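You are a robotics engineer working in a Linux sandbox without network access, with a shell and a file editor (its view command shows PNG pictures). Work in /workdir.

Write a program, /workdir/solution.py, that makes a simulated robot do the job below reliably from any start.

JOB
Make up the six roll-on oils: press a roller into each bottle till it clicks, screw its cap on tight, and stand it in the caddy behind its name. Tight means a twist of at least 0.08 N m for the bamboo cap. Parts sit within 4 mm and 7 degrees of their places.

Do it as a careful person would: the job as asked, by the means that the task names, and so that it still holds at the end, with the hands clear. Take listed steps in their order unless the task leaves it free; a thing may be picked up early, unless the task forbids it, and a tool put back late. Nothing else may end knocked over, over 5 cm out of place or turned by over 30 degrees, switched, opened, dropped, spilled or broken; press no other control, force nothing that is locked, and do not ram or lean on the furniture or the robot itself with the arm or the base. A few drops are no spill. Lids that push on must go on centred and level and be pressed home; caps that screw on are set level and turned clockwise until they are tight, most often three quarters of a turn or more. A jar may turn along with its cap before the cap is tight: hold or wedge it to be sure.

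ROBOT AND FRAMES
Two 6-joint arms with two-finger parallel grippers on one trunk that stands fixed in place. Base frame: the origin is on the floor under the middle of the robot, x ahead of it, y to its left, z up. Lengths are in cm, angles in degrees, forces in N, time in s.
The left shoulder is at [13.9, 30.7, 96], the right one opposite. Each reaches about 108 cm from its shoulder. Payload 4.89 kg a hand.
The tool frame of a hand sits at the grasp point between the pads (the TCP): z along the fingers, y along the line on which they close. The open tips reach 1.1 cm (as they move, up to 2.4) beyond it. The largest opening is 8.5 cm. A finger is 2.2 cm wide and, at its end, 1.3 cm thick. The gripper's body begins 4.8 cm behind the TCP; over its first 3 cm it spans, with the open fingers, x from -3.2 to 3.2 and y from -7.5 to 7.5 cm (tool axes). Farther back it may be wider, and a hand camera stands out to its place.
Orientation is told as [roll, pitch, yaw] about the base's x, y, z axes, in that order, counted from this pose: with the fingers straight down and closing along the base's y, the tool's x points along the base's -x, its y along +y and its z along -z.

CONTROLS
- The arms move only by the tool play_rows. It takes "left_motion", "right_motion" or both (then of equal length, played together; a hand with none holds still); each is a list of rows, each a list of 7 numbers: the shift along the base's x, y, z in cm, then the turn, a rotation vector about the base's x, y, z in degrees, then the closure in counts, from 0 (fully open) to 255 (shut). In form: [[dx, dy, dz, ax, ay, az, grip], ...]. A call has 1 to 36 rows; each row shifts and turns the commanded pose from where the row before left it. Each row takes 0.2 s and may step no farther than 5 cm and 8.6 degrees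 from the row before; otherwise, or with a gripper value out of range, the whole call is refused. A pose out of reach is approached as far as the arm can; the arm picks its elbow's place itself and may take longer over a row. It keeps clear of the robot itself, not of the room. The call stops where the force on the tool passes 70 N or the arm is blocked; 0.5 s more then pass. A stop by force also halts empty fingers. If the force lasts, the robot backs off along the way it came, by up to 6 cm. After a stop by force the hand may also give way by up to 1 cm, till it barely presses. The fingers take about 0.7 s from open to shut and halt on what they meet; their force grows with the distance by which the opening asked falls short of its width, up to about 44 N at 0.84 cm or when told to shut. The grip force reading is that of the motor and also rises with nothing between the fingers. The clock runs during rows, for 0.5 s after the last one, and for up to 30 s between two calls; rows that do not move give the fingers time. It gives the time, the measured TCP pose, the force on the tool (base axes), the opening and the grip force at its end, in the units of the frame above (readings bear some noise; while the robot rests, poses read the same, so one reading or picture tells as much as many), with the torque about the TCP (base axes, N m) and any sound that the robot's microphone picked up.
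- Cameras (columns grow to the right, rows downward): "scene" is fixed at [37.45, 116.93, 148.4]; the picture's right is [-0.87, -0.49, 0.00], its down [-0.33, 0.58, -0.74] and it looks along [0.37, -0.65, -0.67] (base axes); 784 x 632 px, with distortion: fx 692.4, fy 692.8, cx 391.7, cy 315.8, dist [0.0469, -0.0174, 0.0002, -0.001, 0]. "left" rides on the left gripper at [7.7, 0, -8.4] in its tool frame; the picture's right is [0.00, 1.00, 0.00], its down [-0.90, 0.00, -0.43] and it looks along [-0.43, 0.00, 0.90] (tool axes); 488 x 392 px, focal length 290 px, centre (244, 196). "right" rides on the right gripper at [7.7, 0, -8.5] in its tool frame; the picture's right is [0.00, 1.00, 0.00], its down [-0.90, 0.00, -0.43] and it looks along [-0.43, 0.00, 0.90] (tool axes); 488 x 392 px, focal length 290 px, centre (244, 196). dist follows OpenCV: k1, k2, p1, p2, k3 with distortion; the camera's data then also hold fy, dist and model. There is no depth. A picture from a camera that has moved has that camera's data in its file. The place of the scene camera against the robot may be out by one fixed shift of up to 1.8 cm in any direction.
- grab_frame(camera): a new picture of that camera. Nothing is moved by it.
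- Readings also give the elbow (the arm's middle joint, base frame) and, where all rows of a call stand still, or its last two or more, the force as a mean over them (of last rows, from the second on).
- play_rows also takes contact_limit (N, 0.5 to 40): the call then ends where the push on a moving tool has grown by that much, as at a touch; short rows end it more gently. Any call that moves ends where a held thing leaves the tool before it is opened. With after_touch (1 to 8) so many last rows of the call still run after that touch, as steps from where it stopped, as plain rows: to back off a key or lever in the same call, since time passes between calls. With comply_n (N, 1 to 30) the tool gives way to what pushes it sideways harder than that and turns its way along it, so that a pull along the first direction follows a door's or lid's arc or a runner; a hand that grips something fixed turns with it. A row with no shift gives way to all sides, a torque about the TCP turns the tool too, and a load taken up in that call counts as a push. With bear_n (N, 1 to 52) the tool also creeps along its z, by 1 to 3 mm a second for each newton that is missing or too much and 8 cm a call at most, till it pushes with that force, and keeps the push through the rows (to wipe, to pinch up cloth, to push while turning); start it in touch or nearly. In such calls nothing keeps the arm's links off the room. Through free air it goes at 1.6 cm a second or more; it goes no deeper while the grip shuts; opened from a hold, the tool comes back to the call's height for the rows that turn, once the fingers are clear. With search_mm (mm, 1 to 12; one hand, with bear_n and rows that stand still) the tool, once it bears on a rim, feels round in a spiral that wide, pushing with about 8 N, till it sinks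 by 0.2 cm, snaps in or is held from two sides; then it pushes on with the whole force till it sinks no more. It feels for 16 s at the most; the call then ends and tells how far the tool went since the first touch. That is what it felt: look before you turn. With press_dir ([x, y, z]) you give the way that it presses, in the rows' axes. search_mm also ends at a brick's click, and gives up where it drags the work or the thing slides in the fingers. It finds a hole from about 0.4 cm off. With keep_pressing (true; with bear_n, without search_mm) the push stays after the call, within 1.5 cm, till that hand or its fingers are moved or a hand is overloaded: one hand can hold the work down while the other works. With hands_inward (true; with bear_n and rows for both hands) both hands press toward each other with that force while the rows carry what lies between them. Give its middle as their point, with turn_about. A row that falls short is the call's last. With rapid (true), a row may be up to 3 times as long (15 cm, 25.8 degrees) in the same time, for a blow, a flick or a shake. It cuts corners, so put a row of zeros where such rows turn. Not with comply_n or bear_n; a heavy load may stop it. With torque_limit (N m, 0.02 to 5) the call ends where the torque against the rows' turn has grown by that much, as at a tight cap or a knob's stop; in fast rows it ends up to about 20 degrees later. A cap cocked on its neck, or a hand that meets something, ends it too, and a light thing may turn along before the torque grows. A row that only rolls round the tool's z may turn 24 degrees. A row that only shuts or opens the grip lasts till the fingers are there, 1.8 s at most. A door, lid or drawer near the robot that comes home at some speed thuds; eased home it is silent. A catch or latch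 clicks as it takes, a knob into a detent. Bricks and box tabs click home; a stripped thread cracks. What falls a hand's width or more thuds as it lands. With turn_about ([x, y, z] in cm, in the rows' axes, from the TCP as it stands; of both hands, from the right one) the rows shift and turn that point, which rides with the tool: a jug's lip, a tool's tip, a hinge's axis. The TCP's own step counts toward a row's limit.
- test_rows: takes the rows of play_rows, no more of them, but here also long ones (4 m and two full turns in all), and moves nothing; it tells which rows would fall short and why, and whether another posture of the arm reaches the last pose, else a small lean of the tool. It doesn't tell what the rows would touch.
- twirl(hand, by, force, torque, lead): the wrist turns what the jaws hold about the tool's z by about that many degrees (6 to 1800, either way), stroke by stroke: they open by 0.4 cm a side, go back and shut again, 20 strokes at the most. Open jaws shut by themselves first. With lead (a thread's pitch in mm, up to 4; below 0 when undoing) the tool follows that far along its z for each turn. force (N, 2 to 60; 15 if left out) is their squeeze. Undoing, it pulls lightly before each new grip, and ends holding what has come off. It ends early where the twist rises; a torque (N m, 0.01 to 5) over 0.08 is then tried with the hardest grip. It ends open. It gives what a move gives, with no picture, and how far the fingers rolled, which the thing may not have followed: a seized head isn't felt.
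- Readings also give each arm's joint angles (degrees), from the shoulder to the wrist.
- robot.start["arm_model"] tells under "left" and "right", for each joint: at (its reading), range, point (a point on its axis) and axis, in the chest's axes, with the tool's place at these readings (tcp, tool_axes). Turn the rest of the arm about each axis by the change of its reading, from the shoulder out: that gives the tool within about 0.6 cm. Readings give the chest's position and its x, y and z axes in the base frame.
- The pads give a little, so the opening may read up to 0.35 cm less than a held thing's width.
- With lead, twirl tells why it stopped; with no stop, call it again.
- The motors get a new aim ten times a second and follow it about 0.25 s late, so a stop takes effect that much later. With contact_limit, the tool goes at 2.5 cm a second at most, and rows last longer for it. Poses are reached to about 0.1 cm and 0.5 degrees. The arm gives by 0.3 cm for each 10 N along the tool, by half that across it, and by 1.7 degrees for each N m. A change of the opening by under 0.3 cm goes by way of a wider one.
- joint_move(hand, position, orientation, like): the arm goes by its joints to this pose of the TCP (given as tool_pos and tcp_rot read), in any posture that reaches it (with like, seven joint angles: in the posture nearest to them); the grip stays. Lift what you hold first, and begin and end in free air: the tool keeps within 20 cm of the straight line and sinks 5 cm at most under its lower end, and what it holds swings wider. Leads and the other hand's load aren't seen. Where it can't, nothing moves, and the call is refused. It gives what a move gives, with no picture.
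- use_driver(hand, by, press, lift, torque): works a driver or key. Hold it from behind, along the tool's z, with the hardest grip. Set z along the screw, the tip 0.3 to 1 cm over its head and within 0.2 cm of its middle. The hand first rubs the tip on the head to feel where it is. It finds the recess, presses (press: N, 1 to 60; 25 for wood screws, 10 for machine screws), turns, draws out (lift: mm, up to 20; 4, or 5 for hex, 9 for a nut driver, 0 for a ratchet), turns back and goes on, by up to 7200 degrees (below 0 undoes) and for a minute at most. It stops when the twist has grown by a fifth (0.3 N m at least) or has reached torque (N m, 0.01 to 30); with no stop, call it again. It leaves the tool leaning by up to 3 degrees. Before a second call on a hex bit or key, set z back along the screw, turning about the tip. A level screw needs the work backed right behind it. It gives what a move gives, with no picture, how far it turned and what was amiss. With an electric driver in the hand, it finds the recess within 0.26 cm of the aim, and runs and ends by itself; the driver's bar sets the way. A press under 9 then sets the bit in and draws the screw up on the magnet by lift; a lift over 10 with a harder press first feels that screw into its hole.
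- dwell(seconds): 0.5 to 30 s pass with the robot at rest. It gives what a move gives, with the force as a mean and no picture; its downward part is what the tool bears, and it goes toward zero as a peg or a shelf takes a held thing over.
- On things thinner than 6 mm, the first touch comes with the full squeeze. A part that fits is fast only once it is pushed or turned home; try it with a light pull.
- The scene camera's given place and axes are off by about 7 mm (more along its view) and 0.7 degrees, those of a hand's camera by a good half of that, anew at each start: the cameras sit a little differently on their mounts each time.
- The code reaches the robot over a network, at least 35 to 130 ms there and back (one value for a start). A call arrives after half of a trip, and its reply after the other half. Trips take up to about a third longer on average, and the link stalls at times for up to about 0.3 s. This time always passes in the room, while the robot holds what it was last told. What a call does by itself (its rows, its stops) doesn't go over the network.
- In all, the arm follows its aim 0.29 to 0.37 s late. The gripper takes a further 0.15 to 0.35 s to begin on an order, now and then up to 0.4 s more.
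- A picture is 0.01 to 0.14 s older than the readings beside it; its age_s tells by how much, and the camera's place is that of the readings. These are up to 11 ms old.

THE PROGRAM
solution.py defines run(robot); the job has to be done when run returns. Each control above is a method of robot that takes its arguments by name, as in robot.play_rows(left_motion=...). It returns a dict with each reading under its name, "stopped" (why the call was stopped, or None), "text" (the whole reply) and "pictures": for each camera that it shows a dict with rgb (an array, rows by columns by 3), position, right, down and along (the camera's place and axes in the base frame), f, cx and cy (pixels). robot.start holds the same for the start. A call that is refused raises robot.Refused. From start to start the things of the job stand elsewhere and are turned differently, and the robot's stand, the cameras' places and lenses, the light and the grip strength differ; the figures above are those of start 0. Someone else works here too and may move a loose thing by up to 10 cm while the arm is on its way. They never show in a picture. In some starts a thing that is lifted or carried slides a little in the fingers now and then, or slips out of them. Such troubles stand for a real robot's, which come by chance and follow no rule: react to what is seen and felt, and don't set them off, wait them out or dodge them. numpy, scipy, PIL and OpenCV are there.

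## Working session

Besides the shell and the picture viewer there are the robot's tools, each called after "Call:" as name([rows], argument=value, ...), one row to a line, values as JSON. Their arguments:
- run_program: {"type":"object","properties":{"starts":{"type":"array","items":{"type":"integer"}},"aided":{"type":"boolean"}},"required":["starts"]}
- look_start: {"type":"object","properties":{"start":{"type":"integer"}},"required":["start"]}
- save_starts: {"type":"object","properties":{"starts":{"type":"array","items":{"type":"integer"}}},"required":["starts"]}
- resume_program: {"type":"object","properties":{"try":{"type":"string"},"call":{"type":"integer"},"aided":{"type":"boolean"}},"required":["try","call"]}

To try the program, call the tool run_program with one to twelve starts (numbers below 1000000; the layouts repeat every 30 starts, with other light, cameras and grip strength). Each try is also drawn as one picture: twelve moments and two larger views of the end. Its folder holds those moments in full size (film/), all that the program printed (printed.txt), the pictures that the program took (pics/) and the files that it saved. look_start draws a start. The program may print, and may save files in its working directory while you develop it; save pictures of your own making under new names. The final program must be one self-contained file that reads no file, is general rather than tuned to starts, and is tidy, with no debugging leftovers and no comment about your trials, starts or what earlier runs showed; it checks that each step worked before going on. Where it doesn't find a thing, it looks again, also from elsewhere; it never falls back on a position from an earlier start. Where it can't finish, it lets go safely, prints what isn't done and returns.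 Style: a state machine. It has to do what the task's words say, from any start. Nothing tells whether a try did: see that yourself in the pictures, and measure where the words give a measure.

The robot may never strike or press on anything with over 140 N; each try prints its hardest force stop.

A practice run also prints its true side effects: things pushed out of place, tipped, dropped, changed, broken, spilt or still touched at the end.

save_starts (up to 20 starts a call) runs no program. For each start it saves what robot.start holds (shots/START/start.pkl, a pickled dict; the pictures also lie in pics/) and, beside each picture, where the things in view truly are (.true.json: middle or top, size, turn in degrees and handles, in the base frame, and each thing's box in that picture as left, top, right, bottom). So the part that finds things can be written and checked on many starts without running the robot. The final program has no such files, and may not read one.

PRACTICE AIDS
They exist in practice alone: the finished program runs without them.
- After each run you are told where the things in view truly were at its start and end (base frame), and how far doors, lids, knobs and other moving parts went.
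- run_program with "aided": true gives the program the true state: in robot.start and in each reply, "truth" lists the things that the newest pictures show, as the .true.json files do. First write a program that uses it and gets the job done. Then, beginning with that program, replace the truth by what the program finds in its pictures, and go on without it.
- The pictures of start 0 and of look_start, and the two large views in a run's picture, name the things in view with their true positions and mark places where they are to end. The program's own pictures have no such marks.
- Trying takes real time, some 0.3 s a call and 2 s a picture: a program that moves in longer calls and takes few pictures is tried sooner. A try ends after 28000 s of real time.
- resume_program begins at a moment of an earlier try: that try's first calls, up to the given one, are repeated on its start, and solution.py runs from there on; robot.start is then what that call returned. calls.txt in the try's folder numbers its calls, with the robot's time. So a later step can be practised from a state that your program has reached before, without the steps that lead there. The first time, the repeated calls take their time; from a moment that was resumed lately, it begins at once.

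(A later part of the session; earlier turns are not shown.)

```bash
cd /workdir; ls; wc -l src/*.py
```

```text
__pycache__
all.py
an1.py
an10.py
an11.py
an12.py
an13.py
an2.py
an3.py
an4.py
an5.py
an6.py
an7.py
an8.py
an9.py
build.sh
cal.py
cal2.py
dry.py
dry2.py
dry3.py
e1.py
e2.py
e3.py
e4.py
e5.py
e6.py
e7.py
e8.py
ed.py
f1.py
f2.py
geo.py
kin.py
load.py
mont.py
o0.txt
o1.txt
pics
recs.py
rel.py
runs
sh.sh
shots
solution.py
src
src_ctx2
src_ctx3
src_ctx4
start0
t1.py
t2.py
t3.py
t4.py
t5.py
t6.py
t7.py
tr.py
v
xlib.py
  232 src/a_base.py
  436 src/b_vision.py
  225 src/c_plan.py
  186 src/d_hands.py
  432 src/e_job.py
   59 src/z_dev.py
 1570 total
```

```bash
cd /workdir; cat src/a_base.py src/c_plan.py
```

```text
"""Make up six roll-on oils.

The left hand looks, fetches and screws. The right hand lies level at the table's edge and serves as a
vise for the bottle in work. Lengths are in cm, angles in degrees, forces in N, all in the base frame.
"""
from dataclasses import dataclass, replace
from enum import Enum, IntEnum
from itertools import combinations, product, takewhile

import cv2
import numpy as np
from scipy import ndimage
from scipy.optimize import least_squares
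from scipy.spatial import KDTree
from scipy.spatial.transform import Rotation
from scipy.stats import siegelslopes

X, Y, Z = np.eye(3)
DOWN = np.diag([-1.0, 1.0, -1.0])

# The oils in the order of their names along the caddy.
OILS = ("red", "orange", "yellow", "green", "blue", "purple")

# The outline of each part as convex pieces of (height, radius) rings. An "oil" is a bottle with a cap on.
SHAPES = {
    "roller": ([(0.05, 0.55), (0.8, 0.55)], [(0.8, 0.75), (1.7, 0.75), (2.0, 0.32)]),
    "cap": ([(0, 1.3), (3.1, 1.3)],),
    "bottle": ([(0, 1.3), (5.55, 1.3), (6.35, 0.75)], [(6.35, 0.75), (7.25, 0.75)]),
    "oil": ([(0, 1.3), (6.3, 1.3)], [(6.3, 1.3), (9.4, 1.3)]),
}
LENGTH = {"roller": 2.25, "cap": 3.1, "bottle": 7.4, "oil": 9.4}
RADIUS = {"roller": 0.75, "cap": 1.3, "bottle": 1.3, "oil": 1.3}

# Heights above a bottle's foot: of a roller that has clicked in, and of a cap that sits loose on the neck.
ROLLER_SEAT, CAP_SEAT = 6.6, 6.9

CADDY_SIZE = (35.0, 8.0, 3.2)
CADDY_PITCH = 5.6
HOLE_ROW, HOLE_DEPTH = 1.2, 2.2
NAME_ROW, NAME_SIZE = -2.2, (4.8, 2.0)
BOARD_HEIGHT, BOARD_HOLE_FLOOR = 1.8, 1.0

# Where the camera is aimed to look for things: x from, x to, y from, y to, and the height to begin with.
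WORK_AREA = (56.0, 108.0, 2.0, 122.0)
USUAL_TABLE_HEIGHT = 75.0


# ---------------------------------------------------------------------------------------- geometry

def turn(axis, degrees):
    return cv2.Rodrigues(axis * np.radians(degrees))[0]


def heading(degrees):
    return np.array([np.cos(np.radians(degrees)), np.sin(np.radians(degrees)), 0.0])


def bearing(vector):
    return np.degrees(np.arctan2(vector[1], vector[0]))


def unit(vector):
    return vector / np.linalg.norm(vector)


def wrap(degrees):
    return (degrees + 180) % 360 - 180


def apart(a, b):
    """Distance as seen from above."""
    return np.linalg.norm((np.asarray(a) - b)[..., :2], axis=-1)


def lattice(*axes):
    return np.stack(np.meshgrid(*axes, indexing="ij"), -1).reshape(-1, len(axes))


def climb(score, start, steps, levels):
    """Pattern search for the highest score; the steps are halved at each level."""
    best, steps = np.array(start, float), np.array(steps, float)
    top = score(best)
    for _ in range(levels):
        for _ in range(8):
            before = top
            for step in np.diag(steps)[steps > 0]:
                for trial in (best + step, best - step):
                    value = score(trial)
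                    if value > top:
                        best, top = trial, value
                        break
            if top == before:
                break
        steps /= 2
    return best, top


def box_points(box, spacing=np.inf):
    """Points through a box that is given by its low and high corners; without a spacing, its corners."""
    return lattice(*[np.linspace(low, high, int((high - low) / spacing) + 2) for low, high in zip(*box)])


@dataclass(eq=False)
class Pose:
    """The place and axes of a tool."""
    position: np.ndarray
    axes: np.ndarray

    @property
    def angles(self):
        return Rotation.from_matrix(self.axes @ DOWN).as_euler("xyz", degrees=True)

    def shifted(self, shift):
        return Pose(self.position + shift, self.axes)

    def change_to(self, other):
        """The shift and the turn that lead to another pose."""
        twist = Rotation.from_matrix(other.axes @ self.axes.T).as_rotvec(degrees=True)
        return np.r_[other.position - self.position, twist]

    def to_base(self, points):
        return self.position + points @ self.axes.T

    def to_tool(self, points):
        return (points - self.position) @ self.axes


@dataclass(eq=False)
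class Part:
    """A round part; its axis points from its foot to its top."""
    kind: str
    middle: np.ndarray
    axis: np.ndarray
    colour: str = ""
    floor: float = -np.inf  # the height of the surface that it stands on or in

    @property
    def tilt(self):
        return np.degrees(np.arccos(np.clip(self.axis[2], -1, 1)))

    @property
    def upright(self):
        return self.tilt < 1

    def at(self, height):
        return self.middle + np.multiply.outer(height - LENGTH[self.kind] / 2, self.axis)

    def rings(self, profile, count=20):
        across = unit(np.cross(self.axis, Z if abs(self.axis[2]) < 0.9 else X))
        angles = np.linspace(0, 2 * np.pi, count, endpoint=False)
        circle = np.outer(np.cos(angles), across) + np.outer(np.sin(angles), np.cross(self.axis, across))
        heights, radii = np.array(profile, float).T
        return (self.at(heights)[:, None] + radii[:, None, None] * circle).reshape(-1, 3)

    def pieces(self):
        return [np.maximum(self.rings(profile), [-np.inf, -np.inf, self.floor]) for profile in SHAPES[self.kind]]

    def surface(self):
        heights, radii = np.concatenate(SHAPES[self.kind]).T
        levels = np.linspace(0, heights[-1], int(heights[-1] / 0.7) + 2)
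        return self.rings(np.c_[levels, np.interp(levels, heights, radii)], 12)

    def carried_by(self, pose):
        """A part that is given in the tool frame, as it is in the base frame with the tool at this pose."""
        return replace(self, middle=pose.to_base(self.middle), axis=pose.axes @ self.axis)

    def distance(self, point):
        """From a point to the part's axis."""
        height = (point - self.at(0)) @ self.axis
        return np.linalg.norm(point - self.at(np.clip(height, 0, LENGTH[self.kind])))

    def overlaps(self, other):
        return min(self.distance(other.middle) / RADIUS[self.kind], other.distance(self.middle) / RADIUS[other.kind]) < 1


def standing(kind, foot, colour=""):
    return Part(kind, foot + Z * LENGTH[kind] / 2, Z, colour, foot[2])


@dataclass
class Block:
    """A box on the table, given by the middle of its top."""
    top: np.ndarray
    yaw: float
    size: tuple

    def place(self, along, across):
        u, v = heading(self.yaw), heading(self.yaw + 90)
        return self.top + np.multiply.outer(along, u) + np.multiply.outer(across, v)

    def distance(self, points):
        """How far points lie outside the box as seen from above; below zero within it."""
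        return (np.abs((points - self.top) @ turn(Z, self.yaw)) - np.array(self.size) / 2)[..., :2].max(-1)

    def covers(self, points, margin=0.0):
        return self.distance(points) < margin

    def surface(self):
        spans = [np.linspace(-side / 2, side / 2, int(side / 0.7) + 2) for side in self.size[:2]]
        top = self.place(*lattice(*spans).T)
        rim = top[~self.covers(top, -0.1)]
        return np.vstack([top] + [rim - Z * drop for drop in np.arange(0.7, self.size[2], 0.7)])


def slot(colour):
    """How far from the caddy's middle the name and the hole of an oil are."""
    return (OILS.index(colour) - 2.5) * CADDY_PITCH


# ----------------------------------------------------------------------------------------- gripper

def tip_reach(opening):
    """How far the fingertips stand beyond the TCP; they swing on links."""
    return np.sqrt(5.75 ** 2 - (opening / 2 - 0.57) ** 2) - 3.3


def finger_boxes(opening):
    """Boxes (low corner, high corner) in the tool frame that hold the fingers; the two pads come first."""
    tip, half = tip_reach(opening), opening / 2
    finger = [((-1.15, half, tip - 3.2), (1.15, half + 1.6, tip)),
              ((-1.5, half - 0.2, tip - 5.1), (1.5, min(half + 3.3, 7.5), tip - 3.2)),
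              ((-2.0, 0.0, -7.8), (2.0, min(half + 5.3, 7.5), tip - 5.1))]
    return [np.sort(np.array(box) * [1, side, 1], 0) for box in finger for side in (1, -1)]


def hand_boxes(opening):
    """The fingers, the palm, the barrel behind it, the camera and the plug across from that."""
    return np.array(finger_boxes(opening) + [
        ((-3.3, -4.5, -7.8), (3.3, 4.5, -4.8)), ((-4.4, -4.4, -24.0), (4.4, 4.4, -7.8)),
        ((3.0, -2.6, -13.0), (11.0, 2.6, -6.8)), ((-7.5, -2.5, -14.0), (-4.0, 2.5, -9.0))])


# ---------------------------------------------------------------------------------------- planning

ARM_BASE = np.array([6.0, 42.0, 96.0])
WRIST_LENGTH, WRIST_LINK, WRIST_OFFSET, WRIST_RADIUS = 24.2, 10.0, 13.3, 7.0
EASY_STRETCH, MAX_STRETCH, MAX_ROLL = 79.5, 81.0, 150.0
CAMERA_PLACE, CAMERA_AXIS = np.array([7.7, 0.0, -8.4]), np.array([-0.43, 0.0, 0.9])
WIDE_OPEN = 8.5

# For each part: the height at which the pads take it, and how far beyond that their tips go.
HOLD = {"roller": (1.3, 0.22), "cap": (2.2, 0.9), "bottle": (4.0, 0.6), "oil": (5.2, 0.6)}
# How much wider than a part the fingers open around it.
WIDE_PLAY, CLOSE_PLAY = 1.3, 0.8
YAWS = range(-180, 180, 15)
# The leans at which the hand can work at the table's level; above zero its camera is on the low side.
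LEANS = range(-55, 36, 5)
TRAVEL_HEIGHT, TRAVEL_MARGIN, EDGE_MARGIN = 8.6, 2.2, 12.0
# How far a bottle may have slid in the fingers and still be set down.
MAX_SLIDE = 2.1


def attitude(yaw, lean):
    """The axes of a hand whose fingers close level and point down, or by the lean toward the yaw."""
    return turn(Z, yaw) @ turn(Y, -lean) @ DOWN


def upright_lean(axis):
    """The lean at which an axis that is given in the tool frame points up."""
    return np.degrees(np.arctan2(-axis[0], -axis[2]))


def arm_bearing(wrist):
    """Where the left arm points when its wrist is at this place. At this yaw the hand isn't rolled."""
    return bearing(wrist - ARM_BASE) + np.degrees(np.arcsin(WRIST_OFFSET / apart(wrist, ARM_BASE)))


def arm_posture(pose):
    """The left arm's stretch, the roll of its hand and the places of its three wrist joints."""
    back, _, forward = pose.axes.T
    wrist = pose.position - WRIST_LENGTH * forward
    side = heading(arm_bearing(wrist) + 90)
    link = unit(np.cross(forward, side))
    joints = wrist + np.array([0 * link, -WRIST_LINK * link, WRIST_OFFSET * side - WRIST_LINK * link])
    roll = np.degrees(np.arctan2(-back @ np.cross(link, forward), -back @ link))
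    return np.linalg.norm(joints[2] - ARM_BASE), roll, joints


def within_reach(pose):
    """A pose, drawn toward the left arm as far as its reach needs."""
    excess = max(0.0, arm_posture(pose)[0] - MAX_STRETCH)
    return pose.shifted(1.1 * excess * unit((ARM_BASE - pose.position) * [1, 1, 0]))


def unwound_angles(pose):
    """Roll, pitch and yaw, with the yaw counted so that the way between two of them passes no joint limit."""
    roll, pitch, yaw = pose.angles
    straight = arm_bearing(pose.position - WRIST_LENGTH * pose.axes[:, 2])
    return np.array([roll, pitch, straight + wrap(yaw - straight)])


def lowest(pose, boxes):
    """The height of the lowest corner of boxes in the tool frame."""
    return pose.position[2] + (boxes * pose.axes[2]).min(1).sum(1).min()


def cap_on(bottle, seat):
    return standing("cap", bottle.at(seat))


def grasp_pose(part, yaw, lean):
    axes, width = attitude(yaw, lean), 2 * RADIUS[part.kind]
    height, depth = HOLD[part.kind]
    pose = Pose(part.at(height) + (depth - tip_reach(width)) * axes[:, 2], axes)
    return pose.shifted(Z * max(0.0, part.floor + 0.15 - lowest(pose, hand_boxes(width)[:2])))


def resting_pose(load, spot, yaw, tilt):
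    """The pose in which a held part stands (tilt 0) or lies on a spot."""
    axes = attitude(yaw, wrap(upright_lean(load.axis) + tilt))
    middle = spot + Z * (RADIUS[load.kind] if tilt else LENGTH[load.kind] / 2)
    return Pose(middle - axes @ load.middle, axes)


def resting_tilts(axis):
    """The tilts at which a part can be set down, upright first, when its axis lies so in the tool frame."""
    return [tilt for tilt in (0, 90, -90, 135, -135) if LEANS[0] - 2 < wrap(upright_lean(axis) + tilt) < LEANS[-1] + 2]


def best_of(options):
    """Of pairs of a merit and a choice, the choice with the highest merit; None if all are impossible."""
    merit, choice = max(options, key=lambda option: option[0], default=(-np.inf, None))
    return choice if merit > -np.inf else None


@dataclass
class Grasp:
    pose: Pose
    opening: float
    lean: float


class Room:
    """The space above a level, with points on all that rises into it."""

    def __init__(self, level, points):
        self.level, self.points = level, points[points[:, 2] > level + 0.05]
        self.tree = KDTree(self.points)

    def gap(self, pose, boxes, enough=3.0):
        """The distance from boxes in the tool frame to the nearest obstacle, if it is less than enough."""
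        local = pose.to_tool(self.points)
        local = local[((local > boxes[:, 0].min(0) - enough) & (local < boxes[:, 1].max(0) + enough)).all(1)]
        outside = np.maximum(np.maximum(boxes[:, None, 0] - local, local - boxes[:, None, 1]), 0)
        return np.sqrt((outside ** 2).sum(-1).min(initial=enough ** 2))

    def clearance(self, pose, boxes):
        """How far the left hand and wrist keep from everything; the pads alone may come down to the level."""
        joints = arm_posture(pose)[2]
        wrist = min(self.tree.query(joints)[0].min(), joints[:, 2].min() - self.level) - WRIST_RADIUS
        return min(self.gap(pose, boxes), wrist, lowest(pose, boxes[2:]) - self.level)

    def merit(self, pose, opening):
        """How good a pose is to work in: within reach, clear of things, upright and little rolled."""
        stretch, roll, _ = arm_posture(pose)
        stretch = max(stretch, arm_posture(pose.shifted(Z * TRAVEL_HEIGHT))[0], EASY_STRETCH)
        if stretch > MAX_STRETCH or abs(roll) > MAX_ROLL:
            return -np.inf
        clearance = self.clearance(pose, hand_boxes(opening))
        lean = np.degrees(np.arccos(min(1.0, -pose.axes[2, 2])))
        strain = lean / 25 + abs(roll) / 500 + (stretch - EASY_STRETCH) / 3
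        return min(clearance, 1.5) - strain if clearance > 0.2 else -np.inf

    def grasps(self, part, yaws, leans):
        for yaw, lean in product(yaws, leans):
            pose = grasp_pose(part, yaw, lean)
            tilts = resting_tilts(part.axis @ pose.axes)
            for play, penalty in ((WIDE_PLAY, 0.0), (CLOSE_PLAY, 0.7)):
                grasp = Grasp(pose, 2 * RADIUS[part.kind] + play, lean)
                yield self.merit(pose, grasp.opening) - penalty - abs(tilts[0]) / 10, grasp

    def grasp(self, part):
        """The best way to take a part, such that a fallen one can be set down upright or nearer to it."""
        if not part.upright:
            return best_of(self.grasps(part, (bearing(part.axis), bearing(-part.axis)), LEANS))
        plumb = best_of(self.grasps(part, YAWS, (0,)))
        if plumb and arm_posture(plumb.pose.shifted(Z * TRAVEL_HEIGHT))[0] < MAX_STRETCH - 0.5:
            return plumb
        return best_of(self.grasps(part, YAWS, range(-30, 36, 5)))

    def placing(self, load, spots, tilt=0, yaws=YAWS):
        """The best pose to set a held part on one of these spots; a lying one so that it can be stood up next."""
        opening = 2 * RADIUS[load.kind] + CLOSE_PLAY

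        def option(rank, yaw):
            pose = resting_pose(load, spots[rank], yaw, tilt)
            merit = self.merit(pose, opening) - rank / 40
            if tilt:
                laid = replace(load.carried_by(pose), floor=self.level)
                merit += self.merit(grasp_pose(laid, bearing(-laid.axis), LEANS[-1]), opening)
            return merit, pose

        return best_of(option(rank, yaw) for rank, yaw in product(range(len(spots)), yaws))

    def nudging(self, part):
        """A pose with the shut fingertips on top of a part, and a stroke that rolls it into the open and in reach."""
        def gain(way):
            space = self.tree.query(part.surface() + 2 * way)[0].min()
            return min(space, 3.5) - max(apart(part.middle + 2 * way, ARM_BASE), 84) / 2

        way, top = max(map(heading, YAWS), key=gain), np.r_[part.middle[:2], part.surface()[:, 2].max()]

        def option(lead, yaw, lean):
            axes = attitude(yaw, lean)
            pose = Pose(top + lead * way - tip_reach(0) * axes[:, 2], axes)
            return self.merit(pose, 0) - lead, (pose, 2 * (1 - lead) * way)

        return best_of(option(*choice) for choice in product((-0.6, 0.0, 0.5), YAWS, (0, 15, 30)))

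    def slides(self, start, boxes):
        """This pose and those that the hand can get to from it in a level line away from the robot."""
        def is_free(pose):
            return self.gap(pose, boxes) > 0.6 and arm_posture(pose)[0] < EASY_STRETCH

        yield start
        for way in range(-60, 61, 15):
            yield from takewhile(is_free, (start.shifted(heading(way) * length) for length in range(1, 12)))

    def above(self, pose, boxes, height=TRAVEL_HEIGHT):
        """The lowest pose, this one or above it, in which the boxes are that high and clear of everything."""
        pose = within_reach(pose.shifted(Z * max(0.0, self.level + height - lowest(pose, boxes))))
        for _ in range(25):
            if self.clearance(pose, boxes) > TRAVEL_MARGIN:
                break
            pose = within_reach(pose.shifted(Z))
        return pose

    def route(self, start, goal, boxes, least_x):
        """Poses that lead up from the start and over all obstacles to a place above the goal.

        Between its ends the route keeps beyond least_x, so that a load isn't carried along the table's edge.
        """
        length = apart(start.position, goal.position)
        first, last = unwound_angles(start), unwound_angles(goal)
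        poses = []
        for share in np.linspace(0, 1, int(max(length / 3.2, np.linalg.norm(last - first) / 8)) + 2):
            position = start.position + share * (goal.position - start.position)
            position[0] = max(position[0], min(least_x, start.position[0] + 1.5 * share * length,
                                               goal.position[0] + 1.5 * (1 - share) * length))
            axes = Rotation.from_euler("xyz", first + share * (last - first), degrees=True).as_matrix() @ DOWN
            height = min(TRAVEL_HEIGHT, apart(position, start.position))
            poses.append(self.above(Pose(position, axes), boxes, height))
        heights = np.array([pose.position[2] for pose in poses])
        arch = ndimage.maximum_filter1d(heights, 3)
        arch = np.minimum(np.maximum.accumulate(arch), np.maximum.accumulate(arch[::-1])[::-1])
        return [within_reach(pose.shifted(Z * rise)) for pose, rise in zip(poses, arch - heights)] + poses[-1:]

    def viewpoint(self, target, yaw, distance, boxes):
        """A pose that aims the hand camera at a target, leaning outward as far as the arm's reach needs."""
        for lean in range(0, 46, 5):
            axes = turn(heading(bearing(target - ARM_BASE) + 90), -lean) @ attitude(yaw, 0)
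            pose = self.above(Pose(target - axes @ (CAMERA_PLACE + distance * CAMERA_AXIS), axes), boxes)
            if arm_posture(pose)[0] < EASY_STRETCH:
                break
        return pose
```

```bash
cd /workdir; cat src/d_hands.py src/z_dev.py; cat dry3.py
```

```text
# ------------------------------------------------------------------------------------------- hands

STILL = np.zeros(6)


class Mishap(Exception):
    """A step didn't go as it should."""


class Hand:
    """Moves one hand and keeps its latest readings."""

    def __init__(self, robot, side):
        self.robot, self.side, self.reading = robot, side, robot.start
        self.closure = 0
        self.load = None  # the part that it carries, in the tool frame
        self.clicked = False

    def read(self, name):
        return self.reading[f"{self.side}_{name}"]

    @property
    def pose(self):
        axes = Rotation.from_euler("xyz", self.read("tcp_rot"), degrees=True).as_matrix() @ DOWN
        return Pose(np.array(self.read("tool_pos")), axes)

    @property
    def opening(self):
        return self.read("gripper_width")

    def boxes(self):
        """The space that the hand takes with its load, or at any opening if it has none."""
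        if self.load is None:
            return np.vstack([hand_boxes(WIDE_OPEN), [((-1.5, -5.9, -4.8), (1.5, 5.9, 2.5))]])
        points = self.load.surface()
        return np.vstack([hand_boxes(self.opening), [(points.min(0), points.max(0))]])

    def surface(self):
        return self.pose.to_base(np.vstack([box_points(box, 1.3) for box in hand_boxes(self.opening)]))

    def play(self, rows, **options):
        """Play rows of shift and turn. Tells whether a limit among the options ended them."""
        for first in range(0, len(rows), 36):
            motion = [[*map(float, row), self.closure] for row in rows[first:first + 36]]
            self.reading = self.robot.play_rows(**{f"{self.side}_motion": motion}, **options)
            self.clicked |= any("heard" in line and "snap" in line for line in self.reading["text"].splitlines())
            stop = self.reading["stopped"]
            if self.load and self.opening < 1.4 * RADIUS[self.load.kind]:
                kind, self.load = self.load.kind, None
                raise Mishap(f"the {kind} is no longer in the fingers")
            if stop and (not options or "passed its limit" in stop or "left the tool" in stop):
                raise Mishap(stop)
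            if stop:
                return True
        return False

    def follow(self, poses, step=4.5, **options):
        """Go straight from pose to pose, in rows of that length at most, and come to rest."""
        rows, last = [], self.pose
        for pose in poses:
            change = last.change_to(pose)
            count = int(max(np.linalg.norm(change[:3]) / step, np.linalg.norm(change[3:]) / 8.4)) + 1
            rows += [change / count] * count
            last = pose
        return self.play(rows + [STILL] * 2, **options)

    def settle(self, goal):
        """Bring the foot of the load, or else the pads, to their place at a pose that the hand is nearly in."""
        point = self.load.at(0) if self.load else 1.5 * Z
        for _ in range(3):
            miss = goal.to_base(point) - self.pose.to_base(point)
            if np.linalg.norm(miss) > 2:
                raise Mishap(f"the {self.side} hand didn't get to its place")
            if (np.abs(miss) < [0.06, 0.06, 0.09]).all():
                return
            self.play([np.r_[0.8 * miss, 0, 0, 0], STILL])

    def approach(self, goal):
        """Go straight to a pose, ready to stop at a touch, and settle there."""
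        if np.linalg.norm(self.pose.change_to(goal)[3:]) > 10:
            raise Mishap(f"the {self.side} hand didn't turn as far as it should")
        if self.follow([goal], 0.5, contact_limit=4):
            if np.linalg.norm(self.pose.position - goal.position) > 0.5:
                raise Mishap(f"the {self.side} hand met something on its way")
            goal = goal.shifted(Z * (self.pose.position[2] + 0.1 - goal.position[2]))
        self.settle(goal)

    def feel_down(self, goal, start, force=3):
        """Sink slowly from that high above a pose till the load bears. Gives the height above the pose."""
        raised = goal.shifted(Z * start)
        if self.pose.position[2] < raised.position[2]:
            self.follow([self.pose.shifted(Z * (raised.position[2] - self.pose.position[2])), raised])
        self.approach(raised)
        self.follow([self.pose.shifted(-Z * (start + 1))], 0.15, contact_limit=force)
        return self.pose.position[2] - goal.position[2]

    def feel_round(self, width, force):
        """Bear down on a rim and spiral out to that width, in mm, till the load finds its way in."""
        self.play([STILL] * 4, bear_n=force, search_mm=width, press_dir=[0, 0, -1])

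    def insert(self, goals, start, seated, width):
        """Try the load at each of these poses in turn. Tells whether it got within that height of one."""
        for goal in goals:
            if self.feel_down(goal, start) > seated:
                self.feel_round(width, 5)
            if self.pose.position[2] - goal.position[2] < seated:
                return True
        return False

    def spin(self, degrees, **options):
        """Roll an upright hand, clockwise below zero. Tells whether a limit ended it."""
        count = int(abs(degrees) / 22) + 1
        return self.play([np.r_[0, 0, 0, 0, 0, degrees / count]] * count, **options)

    def set_jaws(self, opening):
        closure = int(np.clip(round(255 * (1 - opening / WIDE_OPEN)), 0, 255))
        if closure != self.closure:
            self.closure = closure
            self.play([STILL])

    def squeeze(self, kind, opening=0.0):
        self.set_jaws(opening)
        if not -0.4 < self.opening - 2 * RADIUS[kind] < 0.25:
            raise Mishap(f"the {self.side} fingers didn't close on a {kind}")

    def take_up(self, part):
        """Note that a part rides with the hand from now on. The pads have centred it between them."""
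        pose, flat = self.pose, [1, 0, 1]
        self.load = Part(part.kind, pose.to_tool(part.middle) * flat, unit(part.axis @ pose.axes * flat), part.colour)

    def let_go(self):
        """Open the fingers a little. Gives the part as it is left."""
        part, self.load = self.load.carried_by(self.pose), None
        self.set_jaws(2 * RADIUS[part.kind] + CLOSE_PLAY)
        return part

    def photograph(self):
        """A picture of the hand's camera, and the shapes of what the hand itself hides in it."""
        shapes = [box_points(box) for box in finger_boxes(self.opening)] + (self.load.pieces() if self.load else [])
        picture = self.robot.grab_frame(camera=self.side)["pictures"][self.side]
        return picture, [self.pose.to_base(shape) for shape in shapes]


class Vise(Hand):
    """The right hand. It reaches in level from beyond the table's edge and holds a bottle low on its body."""
    BEARING, OPENING, INSET, BACK = 30.0, 4.6, 4.5, 10.0
    AXES = attitude(BEARING, 82) @ turn(Z, 180)
    CROSS_YAWS = (BEARING - 90, BEARING + 90)  # at these the left hand closes across the vise's own closing
    SPAN = np.arange(12.0, 36.1)  # the stretch of the edge that it can serve, in y
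    POSTURE = [37.6, 60.1, 0.0, 70.7, 30.7, -82.7, -1.3]

    def __init__(self, robot):
        super().__init__(robot, "right")
        self.engaged = False

    def grip_pose(self, spot, back=0.0):
        return Pose(spot + 3.2 * Z - (1.2 + back) * self.AXES[:, 2], self.AXES)

    def unfold(self):
        """Turn the hand level in the free air in front of the table."""
        self.follow([Pose(np.array([48.0, 5.0, 100.0]), DOWN)])
        ready = Pose(np.array([50.0, 12.0, 88.0]), self.AXES)
        self.reading = self.robot.joint_move(hand=self.side, position=ready.position.tolist(),
                                             orientation=ready.angles.tolist(), like=self.POSTURE)
        self.settle(ready)

    def stand_by(self, spot):
        self.set_jaws(self.OPENING)
        self.follow([self.grip_pose(spot, self.BACK)])

    def clamp(self, bottle):
        """Close on a standing bottle. Gives it as it stands then, centred between the pads."""
        self.engaged = True
        self.approach(self.grip_pose(bottle.at(0)))
        self.squeeze(bottle.kind)
        pose = self.pose
        across = unit(pose.axes[:, 1] * [1, 1, 0])
        return replace(bottle, middle=bottle.middle + across * ((pose.to_base(1.2 * Z) - bottle.middle) @ across))

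    def release(self):
        if self.engaged:
            self.set_jaws(self.OPENING)
            self.follow([self.pose.shifted(-self.BACK * self.AXES[:, 2])], 2.0)
            self.engaged = False




# ======== development harness
import pickle, time, traceback
np.set_printoptions(precision=2, suppress=True, linewidth=200)
_LOG = open('log.txt', 'w', buffering=1)
def NOTE(*a): print(*[round(float(x), 3) if isinstance(x, (float, np.floating)) else x for x in a], file=_LOG)
class Proxy:
    def __init__(s, r):
        s.r, s.start, s.Refused, s.last, s.n, s.truth, s.recs, s.state = r, r.start, r.Refused, r.start, 0, r.start.get('truth') or [], [], ''
    def note(s, name, h, kw, r):
        s.n += 1; s.last = r
        extra = [l[:140] for l in r['text'].split('\n') if not l.startswith(('left_', 'right_', 'chest', 'clock', 'left joints', 'right joints', 'truth'))]
        NOTE(f"  #{s.n} t{r['clock']}", h[0], name, r[h + '_tool_pos'], r[h + '_tcp_rot'], 'F', r[h + '_ft_force'], 'Tz', r[h + '_wrist_torque'][2], 'w', r[h + '_gripper_width'], r[h + '_gripper_force'], kw or '', extra or '')
        return r
    def play_rows(s, **kw):
        h = 'left' if 'left_motion' in kw else 'right'
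        return s.note(f"{len(kw[h + '_motion'])}r", h, {k: v for k, v in kw.items() if 'motion' not in k}, s.r.play_rows(**kw))
    def __getattr__(s, name): return lambda **kw: s.note(name, kw.get('hand', 'left'), '', getattr(s.r, name)(**kw))
    def grab_frame(s, camera):
        r = s.r.grab_frame(camera=camera); s.n += 1; p = r['pictures'][camera]; s.truth = r.get('truth') or []
        s.recs.append(dict(tag=s.state, n=s.n, pic={k: v for k, v in p.items() if k != 'rgb'}, png=cv2.imencode('.png', p['rgb'])[1], last={k: v for k, v in s.last.items() if k not in ('pictures', 'truth', 'text')}, truth=s.truth))
        return r
    def near(s, part):
        c = [t for t in s.truth if {'oil': 'bottle'}.get(part.kind, part.kind) in t['name']]
        if not c: return None
        t = min(c, key=lambda t: np.linalg.norm(part.middle - t['centre']))
        return t['name'][:6], 'err', part.middle - t['centre'], 'tilt', t['tilt']
def _wrap(name):
    f = getattr(Job, name)
    def g(job):
        r = job.hand.robot; r.state = name; t0 = time.process_time()
        if name != 'choose': NOTE('==', name, f'call {r.n}', job.scene.work and job.scene.work.colour, job.target and (job.target.kind, job.target.colour, job.target.middle))
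        try: out = f(job)
        except Exception as e:
            NOTE('!! MISHAP', name, repr(e))
            if not isinstance(e, Mishap): NOTE(traceback.format_exc())
            raise
        sc = job.scene
        if name == 'survey':
            NOTE('SCENE', [sum(p.kind == k for p in sc.parts) for k in SHAPES], 'table', sc.table, 'edge', sc.edge, 'mount', job.mount, sc.caddy, 'stowed', sc.stowed, 'fallen', [p for p in sc.parts if not p.upright], 'cpu', time.process_time() - t0)
        if name == 'inspect': NOTE('FOUND', job.target and (job.target.kind, job.target.colour, job.target.middle, round(job.target.tilt), r.near(job.target)), 'cpu', time.process_time() - t0)
        if name == 'gauge': NOTE('TABLE', sc.table, job.mount)
        if name == 'clamp': NOTE('WORK', job.scene.work.middle)
        if name in ('survey', 'inspect'): r.recs[-1]['job'] = pickle.dumps(dict(mount=job.mount, table=sc.table, caddy=sc.caddy and vars(sc.caddy), parts=[vars(p) for p in sc.parts]))
        return out
    setattr(Job, name, g)
for _s in State:
    _wrap(_s.name.lower())
_feel = Hand.feel_down
def _feel2(s, goal, start, force=3):
    h = _feel(s, goal, start, force); NOTE('FEEL', s.load and s.load.kind, h, 'xy', (s.pose.position - goal.position)[:2], 'lean', round(upright_lean(goal.axes[2])), 'click', s.clicked); return h
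Hand.feel_down = _feel2
_run = run
def run(robot):
    p = Proxy(robot); t0 = time.time()
    try: _run(p)
    finally:
        pickle.dump(p.recs, open('recs.pkl', 'wb')); NOTE('REAL', time.time() - t0, 'cpu', time.process_time())
# random fallen parts in real scenes: how many tidy steps to upright?
src=open('dry.py').read(); exec(src[:src.index('for d in DIRS')])
rng=np.random.default_rng(int(sys.argv[1]))
import collections; C=collections.Counter()
for d in DIRS[int(sys.argv[1])::2]:
  for rep in range(5):
    sc=pickle.load(open(d+'/scene.pkl','rb')); r=Fake(); j=S.Job(r); LEAN=[]; CL=[]; STATE=''
    for k in ('table','edge','inland','card','caddy','board','parts'): setattr(j.scene,k,getattr(sc,k))
    j.scene.parts=[p for p in j.scene.parts if p.upright]; j.vise.unfold()
    old=j.scene.parts.pop(rng.integers(len(j.scene.parts)))
    kind='oil' if old.kind=='bottle' and rng.random()<.5 else old.kind
    tree=S.KDTree(j.scene.obstacles(j.scene.parts)[:,:2])
    while True:
        tilt=135 if kind=='roller' and rng.random()<.4 else 90
        p=S.Part(kind,np.r_[old.middle[:2]+rng.normal(0,4,2),sc.table+(S.RADIUS[kind] if tilt==90 else .9)],S.turn(S.Z,rng.uniform(0,360))@S.turn(S.Y,tilt)@S.Z,old.colour,sc.table)
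        if tree.query(p.surface()[:,:2])[0].min()>.3 and p.middle[0]>61: break
    j.scene.parts.append(p); n=0; t0=time.time(); p0=p; res='ok'; m=0
    try:
        while not p.upright and n<6:
            if j.grasp_for(p) is None:
                j.target=p; m+=1
                if m>10: res='ENDLESS'; break
                if j.make_room() is S.State.INSPECT: j.tidy(); res+='T'; continue
                nd=j.room(p.floor,p).nudging(p)
                if not nd: res='UNREACHABLE'; break
                p.middle=p.middle+nd[1]/2; res+='n'; continue
            j.target=p; j.tidy(); p=j.scene.parts[-1]; n+=1
    except S.Mishap as e: res=str(e)+str((j.hand.load,j.hand.pose.angles,j.hand.load and S.resting_tilts(j.hand.load.axis),j.hand.load and S.upright_lean(j.hand.load.axis)))
    C[res,n]+=1
    if res!='ok' or n>2 or r.bad: print(d,kind,tilt,p0.middle,p0.axis,res,n,r.bad and r.why,round(time.time()-t0),flush=True)
print(C)
```

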